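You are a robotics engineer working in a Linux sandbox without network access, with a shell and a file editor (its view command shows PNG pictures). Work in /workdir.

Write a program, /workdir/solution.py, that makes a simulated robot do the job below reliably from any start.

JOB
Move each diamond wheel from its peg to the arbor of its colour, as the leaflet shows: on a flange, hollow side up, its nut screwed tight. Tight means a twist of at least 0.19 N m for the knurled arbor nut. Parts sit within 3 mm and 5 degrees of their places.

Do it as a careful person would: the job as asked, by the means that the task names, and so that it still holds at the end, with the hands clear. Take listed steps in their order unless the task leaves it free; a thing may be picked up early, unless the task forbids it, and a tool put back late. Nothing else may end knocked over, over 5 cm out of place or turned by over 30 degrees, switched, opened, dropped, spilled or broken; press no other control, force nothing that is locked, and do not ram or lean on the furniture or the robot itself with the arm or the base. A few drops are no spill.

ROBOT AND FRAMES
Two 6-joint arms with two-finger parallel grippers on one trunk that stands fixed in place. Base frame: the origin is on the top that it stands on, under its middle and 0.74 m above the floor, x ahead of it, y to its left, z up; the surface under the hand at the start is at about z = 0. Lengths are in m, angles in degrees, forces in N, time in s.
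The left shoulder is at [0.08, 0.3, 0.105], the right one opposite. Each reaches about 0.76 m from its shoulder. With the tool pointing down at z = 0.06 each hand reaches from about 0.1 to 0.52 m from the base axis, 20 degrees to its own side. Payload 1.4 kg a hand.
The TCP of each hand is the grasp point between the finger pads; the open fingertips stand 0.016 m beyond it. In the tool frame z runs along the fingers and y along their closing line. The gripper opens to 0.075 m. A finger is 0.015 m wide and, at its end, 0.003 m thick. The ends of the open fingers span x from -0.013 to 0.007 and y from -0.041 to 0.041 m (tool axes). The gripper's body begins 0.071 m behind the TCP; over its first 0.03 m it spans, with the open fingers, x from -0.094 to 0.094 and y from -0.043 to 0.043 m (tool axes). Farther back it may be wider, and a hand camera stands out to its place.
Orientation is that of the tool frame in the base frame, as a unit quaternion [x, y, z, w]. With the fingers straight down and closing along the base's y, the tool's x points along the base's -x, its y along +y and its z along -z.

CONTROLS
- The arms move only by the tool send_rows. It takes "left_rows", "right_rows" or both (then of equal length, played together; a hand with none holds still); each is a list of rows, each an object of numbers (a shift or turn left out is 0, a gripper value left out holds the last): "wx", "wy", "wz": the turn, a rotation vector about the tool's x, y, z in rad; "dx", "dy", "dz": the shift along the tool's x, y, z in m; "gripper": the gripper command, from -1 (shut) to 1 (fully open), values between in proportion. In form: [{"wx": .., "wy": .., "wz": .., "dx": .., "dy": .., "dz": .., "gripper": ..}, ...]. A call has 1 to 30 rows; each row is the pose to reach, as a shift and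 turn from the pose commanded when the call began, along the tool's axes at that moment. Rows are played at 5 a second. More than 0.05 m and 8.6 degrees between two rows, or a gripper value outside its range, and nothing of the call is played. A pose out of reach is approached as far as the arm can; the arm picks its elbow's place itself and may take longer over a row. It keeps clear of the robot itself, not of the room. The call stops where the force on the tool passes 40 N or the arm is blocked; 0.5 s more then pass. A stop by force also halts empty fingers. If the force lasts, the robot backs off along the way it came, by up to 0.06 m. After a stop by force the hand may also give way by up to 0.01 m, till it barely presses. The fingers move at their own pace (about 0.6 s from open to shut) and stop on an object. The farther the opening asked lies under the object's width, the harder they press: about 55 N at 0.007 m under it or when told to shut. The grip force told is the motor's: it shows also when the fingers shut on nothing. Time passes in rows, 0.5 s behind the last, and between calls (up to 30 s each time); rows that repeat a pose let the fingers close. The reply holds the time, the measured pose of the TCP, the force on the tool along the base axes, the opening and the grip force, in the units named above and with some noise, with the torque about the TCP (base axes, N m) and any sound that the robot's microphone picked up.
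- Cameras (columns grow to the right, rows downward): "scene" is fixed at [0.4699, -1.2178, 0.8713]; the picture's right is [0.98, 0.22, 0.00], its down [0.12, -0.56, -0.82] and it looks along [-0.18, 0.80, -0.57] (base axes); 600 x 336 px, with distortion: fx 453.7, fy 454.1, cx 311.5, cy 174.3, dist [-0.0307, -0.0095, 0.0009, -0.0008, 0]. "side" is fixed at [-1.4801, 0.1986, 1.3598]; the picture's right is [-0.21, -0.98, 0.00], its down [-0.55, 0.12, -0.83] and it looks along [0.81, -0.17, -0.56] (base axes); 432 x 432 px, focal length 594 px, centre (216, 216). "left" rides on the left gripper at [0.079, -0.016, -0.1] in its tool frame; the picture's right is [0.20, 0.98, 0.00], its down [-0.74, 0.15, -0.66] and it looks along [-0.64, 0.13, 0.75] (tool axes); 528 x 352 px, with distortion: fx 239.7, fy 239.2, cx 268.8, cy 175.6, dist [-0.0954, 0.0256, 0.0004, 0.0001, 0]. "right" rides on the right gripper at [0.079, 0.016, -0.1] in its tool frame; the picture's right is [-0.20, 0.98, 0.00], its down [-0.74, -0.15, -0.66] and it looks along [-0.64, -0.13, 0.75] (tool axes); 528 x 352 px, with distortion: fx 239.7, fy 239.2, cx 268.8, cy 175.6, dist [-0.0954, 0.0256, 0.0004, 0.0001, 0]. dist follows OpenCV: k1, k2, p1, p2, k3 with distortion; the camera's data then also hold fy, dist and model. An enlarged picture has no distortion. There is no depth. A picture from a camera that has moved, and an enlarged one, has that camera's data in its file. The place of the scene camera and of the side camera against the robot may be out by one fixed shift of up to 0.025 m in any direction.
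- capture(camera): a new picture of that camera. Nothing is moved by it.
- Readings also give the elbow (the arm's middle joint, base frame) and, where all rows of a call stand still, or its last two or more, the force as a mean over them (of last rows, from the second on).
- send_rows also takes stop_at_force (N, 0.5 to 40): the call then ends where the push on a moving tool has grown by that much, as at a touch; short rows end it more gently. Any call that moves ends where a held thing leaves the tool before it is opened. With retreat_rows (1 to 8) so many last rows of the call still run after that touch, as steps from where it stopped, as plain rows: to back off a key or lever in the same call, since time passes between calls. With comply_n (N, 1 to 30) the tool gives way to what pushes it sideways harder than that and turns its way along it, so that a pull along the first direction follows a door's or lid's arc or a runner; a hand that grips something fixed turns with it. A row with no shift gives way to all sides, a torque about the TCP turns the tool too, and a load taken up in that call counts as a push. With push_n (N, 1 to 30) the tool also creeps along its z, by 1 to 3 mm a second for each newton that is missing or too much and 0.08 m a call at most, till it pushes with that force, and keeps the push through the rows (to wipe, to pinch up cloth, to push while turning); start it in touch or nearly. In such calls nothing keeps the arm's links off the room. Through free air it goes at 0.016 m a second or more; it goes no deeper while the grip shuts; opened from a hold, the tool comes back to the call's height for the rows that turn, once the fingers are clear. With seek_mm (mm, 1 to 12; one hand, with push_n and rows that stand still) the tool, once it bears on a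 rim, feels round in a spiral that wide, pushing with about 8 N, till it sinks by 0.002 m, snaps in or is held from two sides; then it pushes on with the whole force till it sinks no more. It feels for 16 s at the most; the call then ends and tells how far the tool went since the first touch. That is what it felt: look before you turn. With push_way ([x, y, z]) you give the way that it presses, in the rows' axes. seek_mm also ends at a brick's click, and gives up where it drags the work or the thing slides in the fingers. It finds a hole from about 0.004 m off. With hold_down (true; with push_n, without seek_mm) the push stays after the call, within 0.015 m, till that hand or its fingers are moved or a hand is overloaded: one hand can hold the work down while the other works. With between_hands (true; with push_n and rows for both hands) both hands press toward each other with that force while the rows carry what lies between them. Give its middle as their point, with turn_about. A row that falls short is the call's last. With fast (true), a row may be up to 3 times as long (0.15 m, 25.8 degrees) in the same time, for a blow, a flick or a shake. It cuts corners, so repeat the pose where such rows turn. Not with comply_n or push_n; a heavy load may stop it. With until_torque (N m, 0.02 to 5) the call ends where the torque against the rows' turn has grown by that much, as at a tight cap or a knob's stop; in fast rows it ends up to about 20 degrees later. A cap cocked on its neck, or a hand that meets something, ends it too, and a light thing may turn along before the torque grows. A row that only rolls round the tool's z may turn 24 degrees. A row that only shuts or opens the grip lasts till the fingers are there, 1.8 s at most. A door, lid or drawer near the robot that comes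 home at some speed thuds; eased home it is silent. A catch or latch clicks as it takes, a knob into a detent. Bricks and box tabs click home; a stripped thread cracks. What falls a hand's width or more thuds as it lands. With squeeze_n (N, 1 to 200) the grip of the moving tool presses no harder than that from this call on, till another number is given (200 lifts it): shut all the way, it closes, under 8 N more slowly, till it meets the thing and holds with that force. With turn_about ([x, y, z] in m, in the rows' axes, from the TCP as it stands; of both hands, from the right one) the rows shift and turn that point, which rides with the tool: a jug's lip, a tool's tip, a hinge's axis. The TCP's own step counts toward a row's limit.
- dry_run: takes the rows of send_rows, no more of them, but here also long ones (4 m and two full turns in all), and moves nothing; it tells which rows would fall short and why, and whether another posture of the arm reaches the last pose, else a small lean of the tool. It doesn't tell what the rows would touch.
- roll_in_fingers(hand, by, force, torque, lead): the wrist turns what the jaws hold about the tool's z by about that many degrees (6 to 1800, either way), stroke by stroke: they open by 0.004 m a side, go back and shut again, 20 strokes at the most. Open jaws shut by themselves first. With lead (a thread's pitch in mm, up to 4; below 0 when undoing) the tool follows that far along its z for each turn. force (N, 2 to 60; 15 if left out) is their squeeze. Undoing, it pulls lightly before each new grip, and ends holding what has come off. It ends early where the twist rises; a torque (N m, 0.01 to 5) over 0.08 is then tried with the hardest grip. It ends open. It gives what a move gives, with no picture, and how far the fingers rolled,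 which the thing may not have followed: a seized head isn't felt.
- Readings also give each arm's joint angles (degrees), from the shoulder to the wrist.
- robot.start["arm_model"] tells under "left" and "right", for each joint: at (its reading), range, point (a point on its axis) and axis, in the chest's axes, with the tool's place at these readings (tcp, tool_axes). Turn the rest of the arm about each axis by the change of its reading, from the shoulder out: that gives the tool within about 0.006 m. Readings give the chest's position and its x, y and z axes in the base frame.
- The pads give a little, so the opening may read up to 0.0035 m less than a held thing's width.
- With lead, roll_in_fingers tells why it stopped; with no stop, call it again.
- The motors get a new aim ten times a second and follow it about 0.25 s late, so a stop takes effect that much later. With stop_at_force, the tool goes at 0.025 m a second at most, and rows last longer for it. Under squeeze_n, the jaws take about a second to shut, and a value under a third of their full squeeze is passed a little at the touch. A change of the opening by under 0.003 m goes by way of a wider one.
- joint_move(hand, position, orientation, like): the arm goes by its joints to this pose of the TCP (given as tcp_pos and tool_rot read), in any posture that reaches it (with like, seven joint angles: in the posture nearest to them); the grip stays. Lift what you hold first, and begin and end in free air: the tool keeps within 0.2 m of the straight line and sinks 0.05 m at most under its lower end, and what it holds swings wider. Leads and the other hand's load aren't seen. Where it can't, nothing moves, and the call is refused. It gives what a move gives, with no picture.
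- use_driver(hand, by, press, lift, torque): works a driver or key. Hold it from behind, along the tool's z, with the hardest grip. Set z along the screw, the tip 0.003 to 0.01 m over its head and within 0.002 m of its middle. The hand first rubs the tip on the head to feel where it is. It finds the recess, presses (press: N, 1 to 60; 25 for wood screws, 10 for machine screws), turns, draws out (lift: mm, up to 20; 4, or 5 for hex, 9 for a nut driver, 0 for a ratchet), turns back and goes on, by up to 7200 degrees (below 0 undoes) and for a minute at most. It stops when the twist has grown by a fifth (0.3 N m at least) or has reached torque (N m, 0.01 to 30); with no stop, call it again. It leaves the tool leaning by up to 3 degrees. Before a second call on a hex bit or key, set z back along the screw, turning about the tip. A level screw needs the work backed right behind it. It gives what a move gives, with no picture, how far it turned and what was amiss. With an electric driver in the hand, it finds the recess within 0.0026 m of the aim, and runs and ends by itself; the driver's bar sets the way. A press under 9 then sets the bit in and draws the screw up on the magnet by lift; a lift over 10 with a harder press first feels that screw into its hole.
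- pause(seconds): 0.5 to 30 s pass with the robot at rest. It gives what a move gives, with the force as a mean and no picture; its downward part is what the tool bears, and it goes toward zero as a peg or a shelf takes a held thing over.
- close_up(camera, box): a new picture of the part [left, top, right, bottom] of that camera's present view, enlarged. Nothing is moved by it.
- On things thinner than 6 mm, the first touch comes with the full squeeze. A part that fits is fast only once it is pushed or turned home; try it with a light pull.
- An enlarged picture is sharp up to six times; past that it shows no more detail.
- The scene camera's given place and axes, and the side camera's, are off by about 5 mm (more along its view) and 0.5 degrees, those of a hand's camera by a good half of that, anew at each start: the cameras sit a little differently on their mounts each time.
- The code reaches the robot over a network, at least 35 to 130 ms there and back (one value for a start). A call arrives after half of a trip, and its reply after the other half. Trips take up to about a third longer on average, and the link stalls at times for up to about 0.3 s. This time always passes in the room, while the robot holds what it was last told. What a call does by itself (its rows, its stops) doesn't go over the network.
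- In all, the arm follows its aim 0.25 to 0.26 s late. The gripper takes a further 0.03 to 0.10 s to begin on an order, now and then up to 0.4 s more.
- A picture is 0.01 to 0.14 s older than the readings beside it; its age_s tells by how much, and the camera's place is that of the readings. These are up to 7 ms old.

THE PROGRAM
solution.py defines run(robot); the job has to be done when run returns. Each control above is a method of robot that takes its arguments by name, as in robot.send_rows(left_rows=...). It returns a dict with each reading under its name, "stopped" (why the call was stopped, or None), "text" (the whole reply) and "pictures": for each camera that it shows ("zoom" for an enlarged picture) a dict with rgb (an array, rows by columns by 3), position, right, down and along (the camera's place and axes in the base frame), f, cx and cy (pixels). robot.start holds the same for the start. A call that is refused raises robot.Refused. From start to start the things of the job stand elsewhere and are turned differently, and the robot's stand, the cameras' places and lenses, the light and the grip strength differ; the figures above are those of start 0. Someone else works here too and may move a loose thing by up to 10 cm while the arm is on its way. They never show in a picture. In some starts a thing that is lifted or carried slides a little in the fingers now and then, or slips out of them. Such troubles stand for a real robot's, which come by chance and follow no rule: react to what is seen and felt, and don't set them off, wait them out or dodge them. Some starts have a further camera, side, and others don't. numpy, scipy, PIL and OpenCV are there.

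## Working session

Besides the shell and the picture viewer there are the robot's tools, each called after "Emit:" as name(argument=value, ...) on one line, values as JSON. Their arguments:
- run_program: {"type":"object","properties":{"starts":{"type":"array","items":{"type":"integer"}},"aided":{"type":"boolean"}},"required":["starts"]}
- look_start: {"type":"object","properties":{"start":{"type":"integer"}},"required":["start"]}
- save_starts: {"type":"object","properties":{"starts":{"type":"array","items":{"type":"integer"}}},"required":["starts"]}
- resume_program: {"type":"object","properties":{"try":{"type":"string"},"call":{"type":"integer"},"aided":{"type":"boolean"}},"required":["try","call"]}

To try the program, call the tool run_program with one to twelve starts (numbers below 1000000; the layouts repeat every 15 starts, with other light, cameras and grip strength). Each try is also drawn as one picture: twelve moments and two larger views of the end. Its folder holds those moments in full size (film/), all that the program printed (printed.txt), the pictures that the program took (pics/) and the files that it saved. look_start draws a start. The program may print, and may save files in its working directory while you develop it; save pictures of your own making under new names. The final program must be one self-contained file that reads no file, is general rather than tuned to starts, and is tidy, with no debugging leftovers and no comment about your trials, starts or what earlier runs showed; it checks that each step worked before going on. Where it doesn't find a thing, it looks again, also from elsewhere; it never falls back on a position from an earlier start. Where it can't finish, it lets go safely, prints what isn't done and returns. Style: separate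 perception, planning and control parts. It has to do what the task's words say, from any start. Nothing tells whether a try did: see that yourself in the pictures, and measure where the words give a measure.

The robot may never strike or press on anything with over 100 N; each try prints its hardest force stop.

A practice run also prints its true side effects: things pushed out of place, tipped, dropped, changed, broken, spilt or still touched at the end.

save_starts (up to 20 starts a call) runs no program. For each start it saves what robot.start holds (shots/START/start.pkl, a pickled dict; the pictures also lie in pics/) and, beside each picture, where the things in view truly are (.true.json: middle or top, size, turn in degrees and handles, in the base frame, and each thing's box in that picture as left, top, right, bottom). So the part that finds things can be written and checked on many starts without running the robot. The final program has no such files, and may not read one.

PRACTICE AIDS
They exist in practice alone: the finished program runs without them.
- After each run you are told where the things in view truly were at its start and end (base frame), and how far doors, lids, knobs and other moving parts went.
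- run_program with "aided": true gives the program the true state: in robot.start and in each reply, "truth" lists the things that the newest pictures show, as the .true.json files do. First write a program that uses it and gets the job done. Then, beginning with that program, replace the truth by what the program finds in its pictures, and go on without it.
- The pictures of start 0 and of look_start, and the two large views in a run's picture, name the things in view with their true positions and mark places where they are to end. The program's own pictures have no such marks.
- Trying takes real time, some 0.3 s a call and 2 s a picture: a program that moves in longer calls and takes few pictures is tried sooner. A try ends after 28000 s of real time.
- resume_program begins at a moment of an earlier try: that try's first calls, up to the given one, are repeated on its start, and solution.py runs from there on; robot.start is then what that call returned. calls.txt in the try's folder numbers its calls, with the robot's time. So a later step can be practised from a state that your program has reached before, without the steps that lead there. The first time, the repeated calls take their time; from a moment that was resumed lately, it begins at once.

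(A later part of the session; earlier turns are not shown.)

View /workdir/v/a.png

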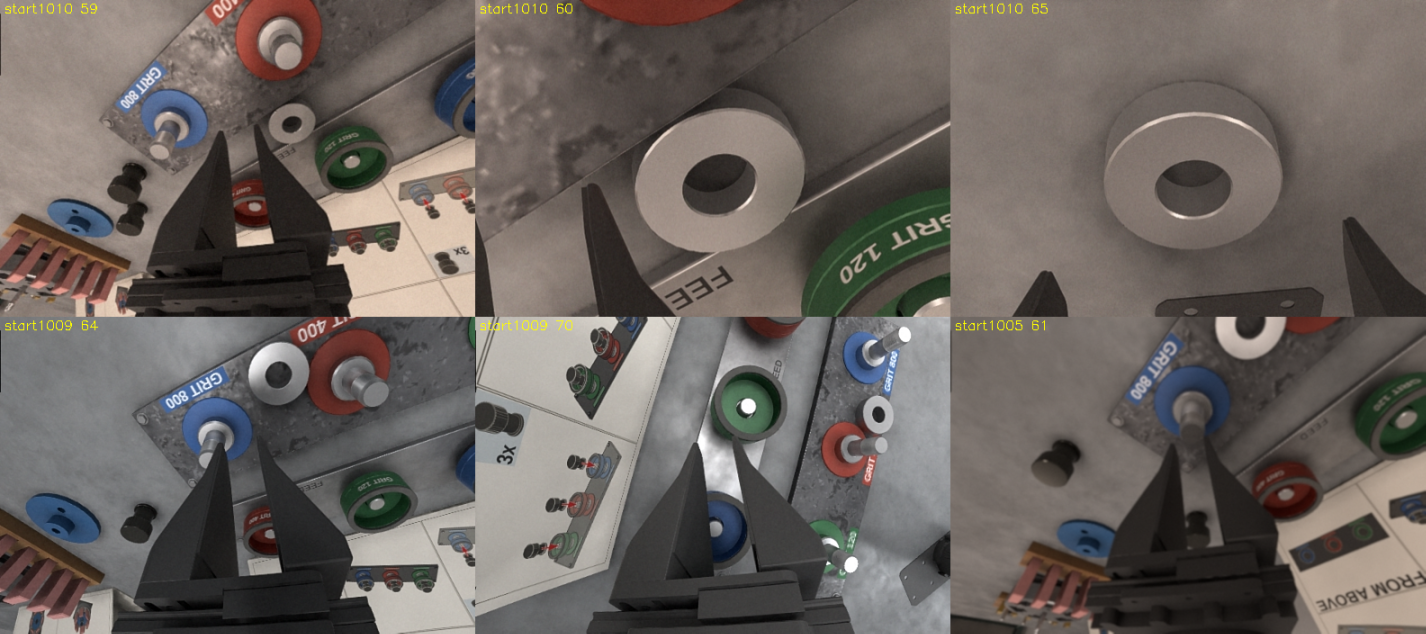

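```bash
cd /workdir && for r in 2001 2002 2003 2004 2005 2006; do echo == $r; grep -E "MEASURE|PLAN|FORCE| trim|jaws 0.0|did not close" runs/018_start$r/log.txt | grep -B5 "did not close" | grep -v "^--" | sed -E 's/^ *[0-9]+ //; s/ t[0-9]+ / /; s/moved \[[^]]*\]//; s/seat None//; s/-> [a-z]+ arbor//; s/PRINT Setback: the fingers//; s/[()]//g; s/yaw.*//' | cut -c1-120 | paste -sd' ' | sed -E 's/(on the [a-z ]+\.) /\1\n/g; s/#[0-9]+ +(trim None|jaws)/\1/g; s/trim None/tr/g'; done
```

```text
== 2001
#72 FORCE flange 90 -35 [ 207. -140. 25.] #77 MEASURE flange True 0.91 [ -85.4 -158.9 -1.8]  lean 0.13  true-seen [-0.9 -0.1 1.8] tilt 0  tr [1.7 0.7 0.2] tr [ 4.4 2.1 30.4] #88  did not close on the flange.
#89 FORCE flange 90 -35 [ 87. -140. 25.] #94 MEASURE flange True 0.9 [ -85.1 -159.5 -1.6]  lean 0.26  true-seen [-1.2 0.5 1.6] tilt 0  tr [-0.9 -0.3 -3.2] tr [ 1.9 1.7 37. ] #105  did not close on the flange.
#106 FORCE flange 90 -40 [ 244. -246. 25.] #111 MEASURE flange True 0.91 [ -85.7 -158.9 -2.4]  lean 0.36  true-seen [-0.6 -0.1 2.4] tilt 0  tr [-0. -1. -3.4] tr [ 2.5 0.8 26.5] #122  did not close on the flange.
#375 MEASURE nut True 0.8 [ 168.6 -139. 18.9]  lean 88.04  true-seen [-0.2 0.5 -0.6] tilt 90  #377 PLAN nut [ 168.4 -138.9 18.6]  'right', 3.48, 45.0, 62.0, [-65., 17., 120., 60., -40., 65.], [ 160., -140., 0.] 1.1 #382 MEASURE nut True 0.81 [ 168.4 -138.5 19.3]  lean 88.27  true-seen [-0. -0. -0.9] tilt 90  tr [0.4 0.5 2.6] tr [ 9.4 -4. 28.8] #393  did not close on the nut.
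#560 MEASURE nut True 0.86 [ 0.3 0.4 50.6]  lean 1.34 seat red arbor true-seen [-0.1 -0.6 -0.6] tilt 0  #560 PLAN nut [ 168.4 -138.5 19.3]  'right', 3.48, 45.0, 62.0, [-65., 17., 120., 61., -41., 65.], [ 160., -140., 0.] 0.6 #565 MEASURE nut True 0.82 [ 168.2 -138.5 18.8]  lean 88.06  true-seen [ 0.2 -0. -0.5] tilt 90  tr [-1.5 1. -1.4] tr [ 20.5 -10.7 46.9] #577  did not close on the nut.
== 2002
#859 FORCE blue wheel 180 -135 [ 180. -240. 28.] #865 MEASURE blue wheel True 0.78 [ 106.9 -228.9 34. ]  lean 88.24  true-seen [0. 0.6 2.6] tilt 90  tr [-0.3 -1.4 -1.3] tr [ 0.6 -0.1 -0.3] jaws 0.0 25.7 #874  did not close on the blue wheel.
#1059 MEASURE nut True 0.81 [ 103. -205.5 18.5]  lean 88.33  true-seen [-0. 1.2 -0.2] tilt 90  #1059 FORCE nut 180 135 [ 60. -140. 44.] #1064 MEASURE nut True 0.85 [ 102.8 -204.7 18.8]  lean 91.64  true-seen [-0.1 0.3 0.8] tilt 90  tr [ 2. -0.3 0.7] tr [3.8 3.9 6.8] #1076  did not close on the nut.
== 2003
#348 MEASURE nut True 0.84 [ 242.9 -186.7 16.7]  lean 86.44  true-seen [-0.7 -0.6 0.9] tilt 90  #348 PLAN nut [ 242.9 -186.7 16.7]  'right', 3.34, 45.0, 62.0, [-69., 33., 95., 69., -35., 59.], [ 200., -200., 0.] 1.2s #354 MEASURE nut True 0.86 [ 242.1 -188.2 18.5]  lean 88.36  true-seen [ 0.1 0.9 -0.1] tilt 90  tr [ 0.3 -0.1 -6.2] tr [11.7 -6.3 31.1] #367  did not close on the nut.
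#541 MEASURE nut True 0.91 [ 0.3 0.4 50.8]  lean 1.44 seat red arbor true-seen [-0. -0.6 -0.8] tilt 0  #541 PLAN nut [ 242.1 -188.2 18.5]  'right', 3.43, 45.0, 62.0, [-69., 34., 94., 71., -36., 57.], [ 200., -200., 0.] 0.6s #546 MEASURE nut True 0.85 [ 241.9 -187.3 18.5]  lean 88.22  true-seen [ 0.3 -0. -0.2] tilt 90  tr [ 0. -0.2 2. ] tr [ 1.2 -1.1 5.4] #555  did not close on the nut.
== 2004
#263 MEASURE green wheel True 0.7 [-296.1 -110.4 38.9]  lean 89.85  true-seen [ 1. 2.4 -0.9] tilt 90  #265 PLAN green wheel [-296. -110.2 38.5]  'left', 3.12, 35.0, 24.0, [123., 26., 111., 79., 45., -42.], [-300., -120., 0 #270 MEASURE green wheel True 0.75 [-295.9 -109.9 38.1]  lean 89.81  true-seen [ 0.8 1.9 -0.2] tilt 90  tr [-1.9 -0.2 5.8] tr [-29.3 -17.2 47.1] #282  did not close on the green wheel.
#343 MEASURE green wheel True 0.74 [-296.6 -116.6 37. ]  lean 89.94  true-seen [ 1.3 0.6 -0. ] tilt 90  #343 PLAN green wheel [-296.6 -116.6 37. ]  'left', 3.28, 40.0, 24.0, [121., 25., 108., 79., 40., -44.], [-300., -120.,  #348 MEASURE green wheel True 0.72 [-296.3 -116.5 36.3]  lean 89.81  true-seen [1. 0.5 0.7] tilt 90  tr [ 1.3 -0.2 -0.7] tr [-3. -1.5 5.4] #359  did not close on the green wheel.
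#512 MEASURE nut True 0.91 [130.5 0.3 51. ]  lean 1.39 seat blue arbor true-seen [-0.3 0.2 -1. ] tilt 0  #512 PLAN nut [-290.3 -242.7 18.5]  'left', 3.46, 45.0, 62.0, [ 62., 23., 112., 68., -38., 57.], [-300., -240., 0.] 0.7s #517 MEASURE nut True 0.84 [-289.7 -243.1 18.7]  lean 88.3  true-seen [ 0.8 1.2 -0.4] tilt 90  tr [1.3 0.1 0.6] tr [-19.1 11. 45.3] #529  did not close on the nut.
#611 MEASURE nut True 0.78 [-129.8 -0.1 50.7]  lean 0.71 seat green arbor true-seen [-0.3 0.3 -0.7] tilt 0  #611 PLAN nut [-289.7 -243.1 18.7]  'left', 3.42, 45.0, 62.0, [ 62., 24., 111., 69., -37., 57.], [-300., -240., 0.] 0.7s #616 MEASURE nut True 0.84 [-289.7 -242.7 19.4]  lean 89.07  true-seen [ 0.6 0.7 -0.8] tilt 90  tr [-0.6 0.8 -3.6] tr [-27.5 17. 54.6] #627  did not close on the nut.
== 2005
#173 FORCE blue wheel 180 -135 [ 260. -240. 28.] #179 MEASURE blue wheel True 0.82 [ 202.7 -230.7 35.1]  lean 88.81  true-seen [-0.5 -0.3 2.6] tilt 90  tr [-0.5 -0.8 2.1] tr [1.4 0.1 0.2] jaws 0.0 25.4 #184  did not close on the blue wheel.
#190 FORCE blue wheel 180 -135 [ 260. -240. 28.] #195 MEASURE blue wheel True 0.82 [ 201.9 -221.3 35.4]  lean 89.32  true-seen [-0. -1.2 2.4] tilt 90  tr [-0.4 -0.4 1.8] tr [-0.3 0.2 1.1] jaws 0.0 25.8 #200  did not close on the blue wheel.
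#331 MEASURE nut True 0.86 [ 237.2 -199.4 19.3]  lean 88.25  true-seen [ 0. 3.6 -1. ] tilt 90  #331 FORCE nut 180 -130 [ 120. -140. 44.] #336 MEASURE nut True 0.89 [ 237.4 -196.8 18.6]  lean 91.37  true-seen [-0.4 1. 0.9] tilt 90  tr [ 1.7 -0.7 4.6] tr [ 8. 8.9 15.1] #347  did not close on the nut.
== 2006
#57 FORCE flange 90 -35 [ 247. -240. 25.] #62 MEASURE flange True 0.91 [ -65.3 -120.3 -1.5]  lean 0.12  true-seen [-0.5 0.2 1.5] tilt 0  tr [-1.2 -0.7 0.2] tr [ 2.7 3.4 41.5] #74  did not close on the flange.
```

```bash
cd /workdir; wc -l src/*.py; cat solution.py; cat dev/wrap.py; cat dev/stress.py; cat dev/ed.py; cat lg
```

```text
   102 src/10_geometry.py
    47 src/15_kinematics.py
   181 src/20_shapes.py
   165 src/30_pictures.py
   207 src/35_search.py
    80 src/40_calibration.py
   221 src/45_eyes.py
   117 src/50_room.py
   152 src/55_motion.py
   173 src/60_grips.py
   178 src/70_arm.py
   410 src/80_job.py
  2033 total
import sys;sys.path.insert(0,"/workdir/dev")
from wrap import run
"""Logging wrapper round the library."""
import os,sys,time,re,traceback
import lib
from lib import *
from log import *
import truth as TR
from show import overlay
np.set_printoptions(suppress=True,linewidth=220)
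G={}
def true_parts(robot):
    S=G['S'];out=[]
    for t in robot.last.get('truth',[]):
        for k in('flange','wheel','nut'):
            if k in t['name']:out.append((k,local(S,t['centre']),t.get('tilt'),t.get('yaw')))
    return out
def near_truth(part):
    ts=[t for t in true_parts(G['robot']) if t[0]==part.kind]
    if not ts or part.pose is None:return ''
    t=min(ts,key=lambda t:length(t[1]-part.middle))
    return f'true-seen {mm(t[1]-part.middle)} tilt {t[2]} yaw {t[3]}'
def wrap(cls,name,before=None,after=None):
    f=getattr(cls,name)
    def g(*a,**k):
        t=time.process_time();b=before(*a,**k) if before else None
        r=f(*a,**k)
        if after:after(r,b,time.process_time()-t,*a,**k)
        return r
    setattr(cls,name,g)
def L(*a):
    G['t']=G['robot'].last.get('time',G.get('t',0));log(f"#{G['robot'].n} t{G['t']:.0f}",re.sub(' +',' ',' '.join(map(str,a)).replace('np.float64','').replace('array','')))
def snap(tag,room):
    sh=G['shot'];n=G['robot'].n
    cv2.imwrite(f'o/{n:04}_{tag}.jpg',np.hstack([cv2.resize(overlay(v,sh.camera,room.bodies()),(528,352)) for v in sh.views])[...,::-1])
def install():
    os.makedirs('o',exist_ok=True)
    def a_follow(r,j,t,arm,c,*a,**k):L('  mv',arm.name[0],dg(c[-1]-j).round(1),'err',dg(arm.joints-c[-1]).round(1),mm(arm.tool[:3,3]-arm.model.tool(c[-1])[:3,3]),'F',G['robot'].last[arm.name+'_force'],'tw',round(arm.twist,2),'w',mm(arm.opening))
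    wrap(Arm,'follow',lambda arm,*a,**k:arm.joints,a_follow)
    wrap(Arm,'set_jaws',None,lambda r,b,t,arm,o,**k:L('  jaws',mm(o),mm(arm.opening)))
    wrap(Arm,'trim',None,lambda r,b,t,arm,p,target,*a:L(' trim',r,mm(carry(arm.tool,p)-target)))
    wrap(Mover,'route',None,lambda r,b,t,m,s,g,*a,**k:L(' route',None if r is None else len(r),dg(g).round(0),f'{t:.1f}s'))
    wrap(Arm,'rehearse',None,lambda r,b,t,arm,c:r or L(' REHEARSAL failed',dg(arm.mover.shunned[-1]).round(0)))
    wrap(Room,'lose',lambda room,p:L(' LOSE',p,mm(p.at),sys._getframe(2).f_code.co_name,near_truth(p)))
    wrap(lib,'find_leaflet',None,lambda r,b,t,s,near,span:r is not None and abs(r-near).max()>0 and L(' leaflet',mm(r[:2,3]),dg(r[1,0])))
    wrap(Eyes,'examine',None,lambda r,b,t,*a:r[0]>.5 and L(' examined',round(r[0],2)))
    def a_look(sh,b,t,eyes,arm,focus=None):
        G['shot']=sh;g=gap(b[0],sh.camera);L(' look',arm.name[0],len(arm.model.sightings)>b[1],dg(g[:3]),mm(g[3:]),f'{t:.1f}s')
    wrap(Eyes,'look',lambda e,arm,focus=None:(arm.model.expect(arm.reading,arm.sense)[0],len(arm.model.sightings)),a_look)
    wrap(Eyes,'study_fingers',None,lambda r,b,t,e,arm:L(' fingers',r,dg(arm.model.values[6:12]),mm(arm.model.values[27:])))
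    def a_fit(r,b,t,*a,**k):G['support']=r[0]
    wrap(Eyes,'best_fit',None,a_fit)
    def a_measure(r,b,t,e,arm,part):
        L('MEASURE',part,r,round(G['support'],2),mm(part.at),'moved',mm(part.at-b),'lean',dg(lean(part.pose)),'seat',part.seat,near_truth(part));snap('measure',e.room)
    wrap(Eyes,'measure',lambda e,arm,part:part.at.copy(),a_measure)
    def a_load(r,b,t,e,arm,*a):
        part=arm.load[0];g=gap(b,arm.load[1]);L('LOAD',part,r,round(G['support'],2),mm(part.at),'slip',dg(g[:3]),mm(g[3:]),'lean',dg(lean(part.pose)),near_truth(part));snap('load',e.room)
    wrap(Eyes,'measure_load',lambda e,arm,*a:arm.load[1],a_load)
    def a_ident(r,b,t,e,shot,part,spot):
        trial=Body(part.kind,part.shape,r[1],part.colour)
        L(' ident',part,mm(spot),round(r[0],2),None if r[1] is None else (mm(trial.at),dg(lean(r[1]))),near_truth(trial),f'{t:.1f}s')
        if r[1] is not None:cv2.imwrite(f"o/{G['robot'].n:04}_ident.jpg",overlay(shot.views[-1],shot.camera,[trial])[...,::-1])
    wrap(Eyes,'identify',None,a_ident)
    def a_search(r,b,t,e,name,shot):G['shot']=shot;L('SEARCH missing',[str(p) for p in e.room.missing],f'{t:.1f}s');snap('search',e.room)
    wrap(Eyes,'search',None,a_search)
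    def a_plan(r,b,t,room,arms,part,arbor):
        L('PLAN',part,mm(part.at),'->',arbor,None if r is None else (r.arm.name,round(r.cost,2),dg(r.pick.grip.tilt),mm(r.pick.opening),dg(r.pick.joints).round(0),mm(r.goal.pose[:3,3])),f'{t:.1f}s')
    wrap(lib,'plan_transfer',None,a_plan)
    for n in('take','put','thread_on','lower','screw'):
        wrap(Skills,n,(lambda n:lambda *a,**k:L('==',n))(n))
    wrap(Skills,'test_twist',None,lambda r,b,t,*a:L('TWIST',r))
    def b_step(job,*a):
        L('STEP',*a);r=job.robot
        for o in [job,job.eyes]+job.arms:o.robot=None
        try:pickle.dump(job,open(f'o/{r.n:04}_job.pkl','wb'))
        finally:
            for o in [job,job.eyes]+job.arms:o.robot=r
    wrap(Job,'step',b_step);wrap(Job,'recover',b_step)
    def say(*a):
        if sys.exc_info()[0] in(ValueError,IndexError,np.linalg.LinAlgError):L(traceback.format_exc())
        L('PRINT',*a);G.setdefault('said',{}).setdefault(re.sub(r'Setback: |stopped in row \d+ \(\w+ hand\): |; the commanded.*|the \w+ arm was stopped: ','',a[0])[:60],[]).append(G['robot'].n)
    lib.print=say
def begin(robot):
    robot=G['robot']=Rec(robot);N=int(re.search(r'start(\d+)',os.getcwd()).group(1));G['S']=TR.station(N);G['N']=N
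    install();import stress;stress.install(G,L,N);return robot
def run(robot):
    robot=begin(robot)
    try:lib.run(robot)
    except Exception:
        L(traceback.format_exc());print(traceback.format_exc()[-900:])
    L('END');print(*[f'{k} {v[:4]}x{len(v)};' for k,v in G.get('said',{}).items()],'calls',robot.n,'real',round(time.time()-T0),'cpu',round(time.process_time()))
"""Practice only: put parts in odd poses so that the recoveries get exercised."""
import lib
from lib import *
def drops(G,L,N,prob):
    rng=np.random.default_rng(N);done=set();play=Arm.play
    def p(arm,commands,opening=None,**o):
        import sys
        if arm.load and sys._getframe(2).f_code.co_name=='g' and len(commands)>12 and G.get('travel') and arm.load[0] not in done:
            done.add(arm.load[0])
            if rng.random()<prob[arm.load[0].kind]:
                k=int(rng.integers(1,len(commands)-4));L('INJECTED DROP',arm.load[0],k,len(commands))
                play(arm,commands[:k]);play(arm,commands[k:k+2]+commands[k+1:k+2]*2,min(.075,arm.grip.width+rng.uniform(.005,.02)))
                play(arm,commands[k+1:k+2]*4,0);arm.in_step=False
                return 'injected'
        return play(arm,commands,opening,**o)
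    Arm.play=p
    tt=Arm.travel_to
    def t(*a,**k):
        G['travel']=True
        try:return tt(*a,**k)
        finally:G['travel']=False
    Arm.travel_to=t
def upset(G,L,N):
    step=Job.step;done=set();rng=np.random.default_rng(N)
    def force(job,part,new_lean,then):
        arm=job.arms[0];sk=job.use(arm)
        for pick in best_picks(arm.mover,part,part.pose,new_lean,56*DEG):
            opts=[]
            for c,stop in stops(arm.mover,part,pick.grip,free_spots(job.room,part,[arm]),new_lean):
                nxt=[0] if then is None else [p.cost for p in best_picks(arm.mover,part,stop,then,56*DEG)]
                if nxt:opts.append((c+nxt[0]+rng.random(),stop))
                if len(opts)>8:break
            if opts:
                stop=min(opts,key=lambda o:o[0])[1];L('FORCE',part,round(new_lean/DEG),round(pick.grip.tilt/DEG),(stop[:3,3]*1e3).round())
                if sk.take(part,pick):sk.put(Goal(stop,PICK_RISE,None))
                return
        L('FORCE none')
    def s(job,kind):
        if kind not in done and job.choices(kind):
            done.add(kind);part=job.choices(kind)[0][0]
            seq=[np.pi/2] if kind=='flange' or N%3==0 else [np.pi/2,np.pi]
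            for a,b in zip(seq,seq[1:]+[None]):
                for _ in range(3):
                    if part in job.room.parts and lean(part.pose)<a-.3:job.attempt(force,job,part,a,b)
            if part in job.room.parts:job.room.lose(part)
        return step(job,kind)
    Job.step=s
def install(G,L,N):
    if 1000<=N<2000:drops(G,L,N,dict(flange=.5,wheel=1,nut=1))
    if 2000<=N<3000:upset(G,L,N)
import glob,os
def rep(old,new,count=1):
    hits=[p for p in sorted(glob.glob('/workdir/src/*.py')) if old in open(p).read()]
    n=sum(open(p).read().count(old) for p in hits)
    assert n==count,(n,old)
    for p in hits:
        s=open(p).read();open(p,'w').write(s.replace(old,new))
def between(a,b,new):
    hits=[p for p in sorted(glob.glob('/workdir/src/*.py')) if a in open(p).read()];assert len(hits)==1,(hits,a)
    s=open(hits[0]).read();assert s.count(a)==1,a
    i=s.index(a);j=s.index(b,i+1) if b else len(s)
    open(hits[0],'w').write(s[:i]+new+s[j:])
import atexit;atexit.register(lambda:os.system('/workdir/build.sh'))
#!/bin/bash
# lg RUN FROM TO [exclude-regex]
awk -v a=$2 -v b=$3 '{n=substr($2,2)+0} n>=a && n<=b' /workdir/runs/$1/log.txt | grep -Ev "${4:-XXXX}" | cut -c7-${W:-190}
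```

```bash
cd /workdir; cat src/55_motion.py src/60_grips.py
```

```text
# ------------------------------------------------------------------- planning: motions

# Balls (x, y, z, radius) in millimetres that cover a finger, from its inner face, and the gripper.
FINGER_BALLS = np.array([(x, y, z, r) for z, y, r, xs in (
    (13.3, 1.5, 2.2, (-4, 0, 4.3)), (6, 2, 3.5, (-9, -3, 3.5)), (-4, 2.5, 5, (-15, -6, 2.5)),
    (-17, 4, 7.5, (-26, -13, 1)), (-34, 8, 12, (-40, -21, -2)), (-56, 11, 18, (-58, -32, -7))) for x in xs])
PALM_BALLS = np.array([(x, y, -94, 33) for x in (-70, -28) for y in (-32, 0, 32)]
                      + [(-44, 0, -128, 40), (-44, 0, -166, 46), (5, 0, -118, 18), (45, 0, -112, 18)])
CLEAR = 12 * MM                      # kept free round the arm while it travels
BODY_MARGIN = 20 * MM                # more round the robot's own body
CRUISE = 58 * MM                     # above anything that lies loose on the bench


def spaced(corners, step):
    """Joints along a chain of corners, at most that far apart."""
    parts = [np.linspace(a, b, 2 + int(abs(b - a).max() / step))[1:] for a, b in zip(corners, corners[1:])]
    return np.vstack([corners[0]] + parts)


def travel(a, b):
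    """Roughly how far the hand goes between two postures."""
    return length((a - b) * (0.35, 0.3, 0.25, 0.15, 0.12, 0.05))


def cheapest_way(cost):
    """The nodes from the first to the second of a graph; none if they are not joined."""
    reached, before = dijkstra(cost, indices=1, return_predecessors=True)
    way = [0] if np.isfinite(reached[0]) else []
    while way and way[-1] != 1:
        way.append(before[way[-1]])
    return way


class Mover:
    """Finds free postures and routes for one arm."""

    def __init__(self, room, name, model):
        self.room, self.name, self.model = room, name, model
        self.other_arm = np.zeros((0, 3)), np.zeros(0)
        self.shunned = []            # postures that have failed

    def hand_balls(self, opening, load=None):
        """Centres in the tool's frame and radii; load is a held part with its pose in that frame."""
        balls = [FINGER_BALLS * (1, side, 1, 1) * MM + (0, side * opening / 2, 0, 0) for side in (1, -1)]
        balls += [PALM_BALLS * MM, np.r_[carry(self.model.mount, (0, 0, -0.012)), 0.026]]
        if load:
            balls.append(np.pad(carry(load[1], load[0].shape.skin), ((0, 0), (0, 1))))
        balls = np.vstack(balls)
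        return balls[:, :3], balls[:, 3]

    def balls(self, joints, hand, as_read=False):
        """Balls that cover the arm, the hand's last: in the room, or where the robot itself takes them to be."""
        links = [FEET[self.name] @ link for link in link_poses(joints)] if as_read else self.model.links(joints)
        shoulder, elbow, wrist, knuckle = (link[..., :3, 3] for link in links[1:5])
        crook = elbow - 0.06 * links[2][..., :3, 0]
        motor = knuckle - 0.055 * links[3][..., :3, 0]
        rods = (shoulder, elbow, (0.3, 0.55, 0.8, 1)), (crook, wrist, (0.1, 0.35, 0.6, 0.8, 1)), (wrist, motor, (1,))
        arm = np.stack([a + t * (b - a) for a, b, along in rods for t in along], -2)
        held = hand[0] @ np.swapaxes(links[5][..., :3, :3], -1, -2) + links[5][..., None, :3, 3]
        return np.concatenate([arm, held], -2), np.r_[np.full(arm.shape[-2], 0.048), hand[1]]

    def clearance(self, joints, hand, ignore=(), bench=0.0):
        """For each posture, the least room round the arm; the bench counts as lower by that much."""
        centres, radii = self.balls(joints, hand)
        room = np.minimum(self.room.distance(centres, ignore), centres[..., 2] + bench) - radii
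        upper_arm, rest = centres[..., :3, :], centres[..., 3:, :]
        as_read = self.balls(joints, hand, as_read=True)[0][..., 3:, :]
        body = np.minimum(trunk_distance(local(self.room.stand, rest)), trunk_distance(as_read))
        for centre, size in zip(*self.other_arm):
            if size > 0.015:
                body = np.minimum(body, length(rest - centre) - size - 0.02)
        body = np.where(radii[3:] > 0, body - radii[3:], np.inf)
        body = np.maximum(0.45 * (body - 2 * MM), body - BODY_MARGIN)
        own = length(rest[..., 7:, None, :] - upper_arm[..., None, :, :]).min(-1) - 0.05 - radii[10:]
        failed = travel(joints[..., None, :], np.reshape(self.shunned, (-1, 6))) - (12 + 4 * len(self.shunned)) * MM
        return np.concatenate([room[..., 1:], body, own, failed], -1).min(-1)

    def height(self, joints, hand):
        """For each posture, how high the lowest point of the hand and its load is."""
        centres, radii = self.balls(joints, hand)
        return (centres[..., 2] - radii)[..., 10:].min(-1)

    def lifted(self, joints):
        """Postures with the hand raised from this one, or drawn in."""
        tool = self.model.tool(joints)
        across = self.model.links(joints)[1][:3, 1]
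        tries = [nudge(tool, np.r_[-tilt * DEG * across, 0, 0, rise])
                 for rise in (0.025, 0.05, 0.085) for tilt in (0, 10, 22)]
        drawn_in = np.r_[joints[0], np.array((-35, 80, 70, 0)) * DEG, joints[5]]
        return np.vstack([self.model.joints_for(np.array(tries)), np.linspace(joints, drawn_in, 4)[1:]])

    def route(self, start, goal, hand, ignore=()):
        """Corners of a short way between two postures that keeps clear, or None."""
        random = np.random.default_rng(0)
        ends = np.vstack([self.lifted(start), self.lifted(goal)])
        ends = np.vstack([start, goal, ends[joint_room(ends) > 2 * DEG]])
        mix = random.random((220, 1))
        more = ends[random.integers(len(ends), size=220)] * mix + ends[random.integers(len(ends), size=220)] * (1 - mix)
        more += random.normal((0, -8, 0, -6, 0, 0), (12, 12, 12, 12, 5, 25), (220, 6)) * DEG * 2 * random.random((220, 1))
        drops = self.height(more[::2], hand) - CRUISE - random.uniform(0.005, 0.06, 110)
        more[::2] = self.model.joints_for(pose(at=-UP * drops[:, None]) @ self.model.tool(more[::2]))
        more = more[joint_room(more) > 2 * DEG]
        nodes = np.vstack([ends, more[self.clearance(more, hand, ignore) > 2 * CLEAR]])
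        tight = np.minimum(self.clearance(nodes[:2], hand, ignore), CLEAR) - 1.5 * MM
        cost = travel(nodes[:, None], nodes) + 0.03 + self.fall(nodes, hand)
        cost = (cost + cost.T) / 2
        checked = np.zeros(cost.shape, bool)
        for patience in range(200, 0, -1):
            way = cheapest_way(cost)
            legs = [(a, b) for a, b in zip(way, way[1:]) if not checked[a, b]]
            if not legs or (patience < 170 and cheapest_way(np.where(checked, cost, np.inf))):
                break
            for a, b in legs:
                checked[a, b] = checked[b, a] = True
                cost[a, b] = cost[b, a] = cost[a, b] + self.toll(nodes[[a, b]], nodes[:2], tight, hand, ignore)
        way = cheapest_way(np.where(checked, cost, np.inf))
        return nodes[way] if way else None

    def toll(self, leg, ends, tight, hand, ignore):
        """The extra cost of a leg for going low or near things; the route's ends may be tight."""
        joints = spaced(leg, 2 * DEG)
        room = self.clearance(joints, hand, ignore)
        needed = np.minimum((tight + 0.25 * travel(joints[:, None], ends)).min(1), CLEAR)
        if (room < needed).any():
            return np.inf
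        rates = 4 * (self.height(joints, hand) < CRUISE) + 3 * np.clip(2 - room / CLEAR, 0, 1) + 10 * self.fall(joints, hand)
        return length(np.diff(self.model.tool(joints)[:, :2, 3], axis=0)) @ rates[1:]

    def fall(self, joints, hand):
        """A cost for holding a part higher than it has to go."""
        return 2 * np.maximum(self.height(joints, hand) - STUD_TOP - 2 * CLEAR, 0) * (hand[1] == 0).any()

    def rest_posture(self):
        """A high posture, with the upper arm upright, that faces away from the arbors."""
        postures = np.array([(swing, 0, 42, 82, 0, 0) for swing in range(-90, 91, 15)]) * DEG
        room = np.minimum(self.clearance(postures, self.hand_balls(FULL_OPENING)), 0.04)
        return postures[np.argmax(20 * room + length(self.model.tool(postures)[:, :2, 3]) - 0.1 * abs(postures[:, 0]))]

    def viewpoint(self, points, weights, random):
        """A free posture from which the hand's camera sees much of some points, from a new angle."""
        postures = random.uniform((-100, -25, 50, 35, -40, -105), (100, 50, 120, 84, 40, 105), (1500, 6)) * DEG
        tools = self.model.tool(postures)
        postures = postures[(abs(tools[:, 2, 3] - 0.21) < 0.08) & (tools[:, 2, 2] < -0.6)]
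        postures = postures[self.clearance(postures, self.hand_balls(FULL_OPENING)) > 0.045]
        cameras = self.model.tool(postures) @ self.model.lens()
        shown = np.array([well_shown(camera, points) for camera in cameras])
        earlier = np.array([reading for reading, *_ in self.model.sightings if reading is not None]).reshape(-1, 6)
        novelty = 0.3 + length(postures[:, None, 3:] - earlier[-4:, 3:]).min(1, initial=1)
        best = np.argsort(-novelty * (shown @ weights))[:8]
        gains = [novelty[i] * weights[shown[i]] @ self.room.in_sight(points[shown[i]], cameras[i, :3, 3]) for i in best]
        return postures[best[np.argmax(gains)]]

# --------------------------------------------------------------------- planning: grips

Grip = namedtuple("Grip", "hold width opening tilt")     # hold: the part's pose in the tool's frame
Reach = namedtuple("Reach", "cost grip place opening way joints")    # way: back from the place, per unit of height
Goal = namedtuple("Goal", "pose rise arbor")
Transfer = namedtuple("Transfer", "cost arm pick goal")
MOUNTING_TILT = 31 * DEG
RESTING_LEANS = 0, np.pi / 2, np.pi  # upright, on its side, upside down
PICK_RISE = 32 * MM
HOVER = 15 * MM                      # of a held part over a stud


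def touches_of(part, tilt):
    """Where fingers at a tilt in degrees meet a part: its spot, the tool's spot, width and opening, in millimetres."""
    if part.kind == "nut":
        return [((0, 0, 35 if abs(tilt) < 110 else 30), (0, 0, 4), 38, 62)]
    if part.kind == "flange" and abs(tilt) <= 55:
        return [((0, 0, 3 + 6.2 * abs(np.sin(tilt * DEG)) + 4.8 * np.cos(tilt * DEG)), (0, 0, 10.5), 50, 75)]
    if part.kind == "wheel" and -20 <= tilt <= 50:                   # astride its wall
        rim = np.interp(tilt, (-20, 0, 25, 50), (6, 0.5, 1.5, 4.5))
        return [((0, side * 34, 28), (-2, 0, rim), 8, 24) for side in (1, -1)]
    if part.kind == "wheel" and tilt <= -135:                        # from its back, one fingertip in the bore
        return [((0, side * 22, 0), (0, 0, 9), 30, 41) for side in (1, -1)]
    return []


def grips_of(part):
    """The ways to hold a part: across it, the least tilted first, and from face to face.

    A tilt above zero brings the camera's side of the hand down.
    """
    across = [Grip(hinge(1, (180 + tilt) * DEG, np.array(pad) * MM) @ shift(*-np.array(spot) * MM),
                   width * MM, opening * MM, tilt * DEG)
              for tilt in sorted(range(-180, 180, 5), key=abs) for spot, pad, width, opening in touches_of(part, tilt)]
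    radius, height = part.shape.radius, part.shape.height
    return across + [Grip(hinge(0, np.pi / 2, (0, height / 2, radius - 3 * MM)), height, height + 0.022, np.pi / 2)]


def reaches(mover, grip, place, rise, ignore=(), spare=2 * MM):
    """The ways for the hand to come to a part at a place, best first.

    It comes straight down or, where the part leans far over, along its fingers.
    The part is round, so that any turn of it about its own axis will do.
    """
    places = place @ hinge(2, np.arange(0, 360, 7.5) * DEG)
    tools = places @ inverse(grip.hold)
    downward = (tools[:, 2, 2] < -0.55) & (abs(tools[:, 2, 1]) < 0.45)
    if not downward.any():
        return []
    places, tools = places[downward], tools[downward]
    ways = np.where(lean(place) > 35 * DEG, tools[:, :3, 2] / tools[:, 2:3, 2], UP)
    joints = mover.model.joints_for(pose(at=np.linspace(0, rise * ways, 3, axis=1)) @ tools[:, None])
    slack = joint_room(joints).min(1)
    usable = np.flatnonzero(slack > 2.5 * DEG)
    found = {}
    for share in (0.4, 0.65, 1):
        opening = grip.width + share * (grip.opening - grip.width)
        room = mover.clearance(joints[usable], mover.hand_balls(opening), ignore, 8 * MM).min(1) if len(usable) else usable
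        for i, free in zip(usable, room):
            cost = (3 * (1 + tools[i, 2, 2]) + 4 * abs(tools[i, 2, 1]) + 0.1 * joints[i, 0, 5] ** 2
                    + max(0, 1 - slack[i] / (8 * DEG)) + 2 * max(0, 1 - free / (10 * MM)) + (1 - share) ** 2 * 2)
            if free > spare and cost < found.get(i, (np.inf,))[0]:
                found[i] = Reach(cost, grip, places[i], opening, ways[i], joints[i, -1])
        usable = usable[room > spare]
    return sorted(found.values(), key=lambda reach: reach.cost)


def best_picks(mover, part, place, new_lean, most_tilt):
    """The best few ways to take a part, each with another grip, so that the tool can give it a new lean."""
    picks = []
    for grip in grips_of(part):
        tilt = abs(abs(grip.tilt) - new_lean)
        later = 0.5 * tilt + 3 * (1 - np.cos(tilt))
        least = later + 3 * (1 - np.cos(abs(grip.tilt) - lean(place)))
        if tilt <= most_tilt and all(least < pick.cost + 0.5 for pick in picks):
            picks += [pick._replace(cost=pick.cost + later) for pick in reaches(mover, grip, place, PICK_RISE, [part])[:1]]
    return sorted(picks, key=lambda pick: pick.cost)[:6]


def arbor_goal(part, arbor):
    """Where a part is let go on an arbor, and from how far above it comes."""
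    height = THREAD_TOP if part.kind == "nut" else SEATS[part.kind]
    return Goal(shift(z=height) @ arbor.pose, STUD_TOP + HOVER - height, arbor)


def plan_direct(arm, part, place, goal):
    """The best way for an arm to bring a part from a place to an arbor, or None."""
    options = [Transfer(pick.cost + put.cost, arm, pick, goal)
               for pick in best_picks(arm.mover, part, place, 0, MOUNTING_TILT)
               for put in reaches(arm.mover, pick.grip, goal.pose, goal.rise, [part])[:1]]
    return min(options, key=lambda option: option.cost, default=None)


def free_spots(room, part, arms):
    """Free places on the bench that are handy for all those arms, the handiest first."""
    spots = level_grid((-0.42, -0.24), (0.34, 0.26), 0, 0.02).reshape(-1, 3)
    free = np.min([room.distance(spots + UP * z, [part]) for z in (5 * MM, 35 * MM)], 0) - part.shape.radius
    cost = sum((length(spots - arm.model.foot[:3, 3]) - 0.3) ** 2 for arm in arms)
    cost += 0.03 * length(spots - part.at) - 0.3 * np.minimum(free, 0.06)
    chosen = []
    for i in np.argsort(cost):
        if free[i] > 0.025 and len(chosen) < 12 and all(length(spots[i] - spot) > 0.06 for spot in chosen):
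            chosen.append(spots[i])
    return chosen


def stops(mover, part, grip, spots, new_lean):
    """Places at some spots of the bench to which a grip can bring a part, leaning by that much; with their costs."""
    for spot, heading in itertools.product(spots, range(0, 360, 30 if np.sin(new_lean) > 0.1 else 360)):
        turn = hinge(2, heading * DEG) @ hinge(0, new_lean) @ shift(z=-part.shape.height / 2)
        place = shift(*spot - UP * carry(turn, part.shape.skin)[:, 2].min()) @ turn
        for way in reaches(mover, grip, place, PICK_RISE, [part])[:1]:
            yield way.cost, place


def plan_stopover(room, arms, part, place, goal, new_lean):
    """A move of a part from a place to one on the bench from which it can go on to a goal, or None."""
    def onward(stop):
        if new_lean:
            return plan_stopover(room, arms[:1], part, stop, goal, new_lean - np.pi / 2)
        return plan_direct(arms[0], part, stop, goal)

    picks = [(pick.cost + 1.5 * rank, arm, pick) for rank, arm in enumerate(arms)
             for pick in best_picks(arm.mover, part, place, new_lean, 56 * DEG)]
    for cost, arm, pick in sorted(picks, key=lambda option: option[0]):
        options = []
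        for put_cost, stop in stops(arm.mover, part, pick.grip, free_spots(room, part, {arm, arms[0]}), new_lean):
            later = onward(stop)
            if later:
                options.append(Transfer(cost + put_cost + later.cost, arm, pick, Goal(stop, PICK_RISE, None)))
            if len(options) > 5 * np.sin(new_lean):                  # on its side, the heading matters
                break
        if options:
            return min(options, key=lambda option: option.cost)
    return None


def plan_transfer(room, arms, part, arbor):
    """The next move of a part on its way to an arbor, or None. The first arm is the one that works at the arbors.

    The part goes straight there, or else to a handier place, turned as far upright as it can be.
    """
    goal = arbor_goal(part, arbor)
    transfer = plan_direct(arms[0], part, part.pose, goal)
    for new_lean in RESTING_LEANS:
        if not transfer and new_lean < lean(part.pose) + 50 * DEG:
            transfer = plan_stopover(room, arms, part, part.pose, goal, new_lean)
    return transfer or plan_direct(arms[1], part, part.pose, goal)


def plan_put_down(room, arm):
    """A free place on the bench for the held part: upright, if the grip allows it."""
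    part, hold = arm.load
    for new_lean in RESTING_LEANS:
        for _, stop in stops(arm.mover, part, arm.grip._replace(hold=hold), free_spots(room, part, [arm]), new_lean):
            return Goal(stop, PICK_RISE, None)
    arm.mover.shunned.clear()
    raise Setback(f"there is no place to put the {part} down")


def plan_stroke(mover, nut, arbor):
    """A grip on a seated nut, and its turns from the start of the longest stroke to its end."""
    best = []
    for grip in grips_of(nut)[:7]:
        ways = sorted(reaches(mover, grip, shift(z=SEATS["nut"]) @ arbor.pose, 8 * MM, [nut]), key=lambda way: way.joints[5])
        breaks = [i for i in range(1, len(ways)) if ways[i].joints[5] - ways[i - 1].joints[5] > 12 * DEG]
        for first, last in zip([0] + breaks, breaks + [len(ways)]):
            best = max(best, ways[first:last], key=len)
        if len(best) >= 20:
            break
    spare = max(0, len(best) - 27) // 2
    return best[spare:len(best) - spare]
```

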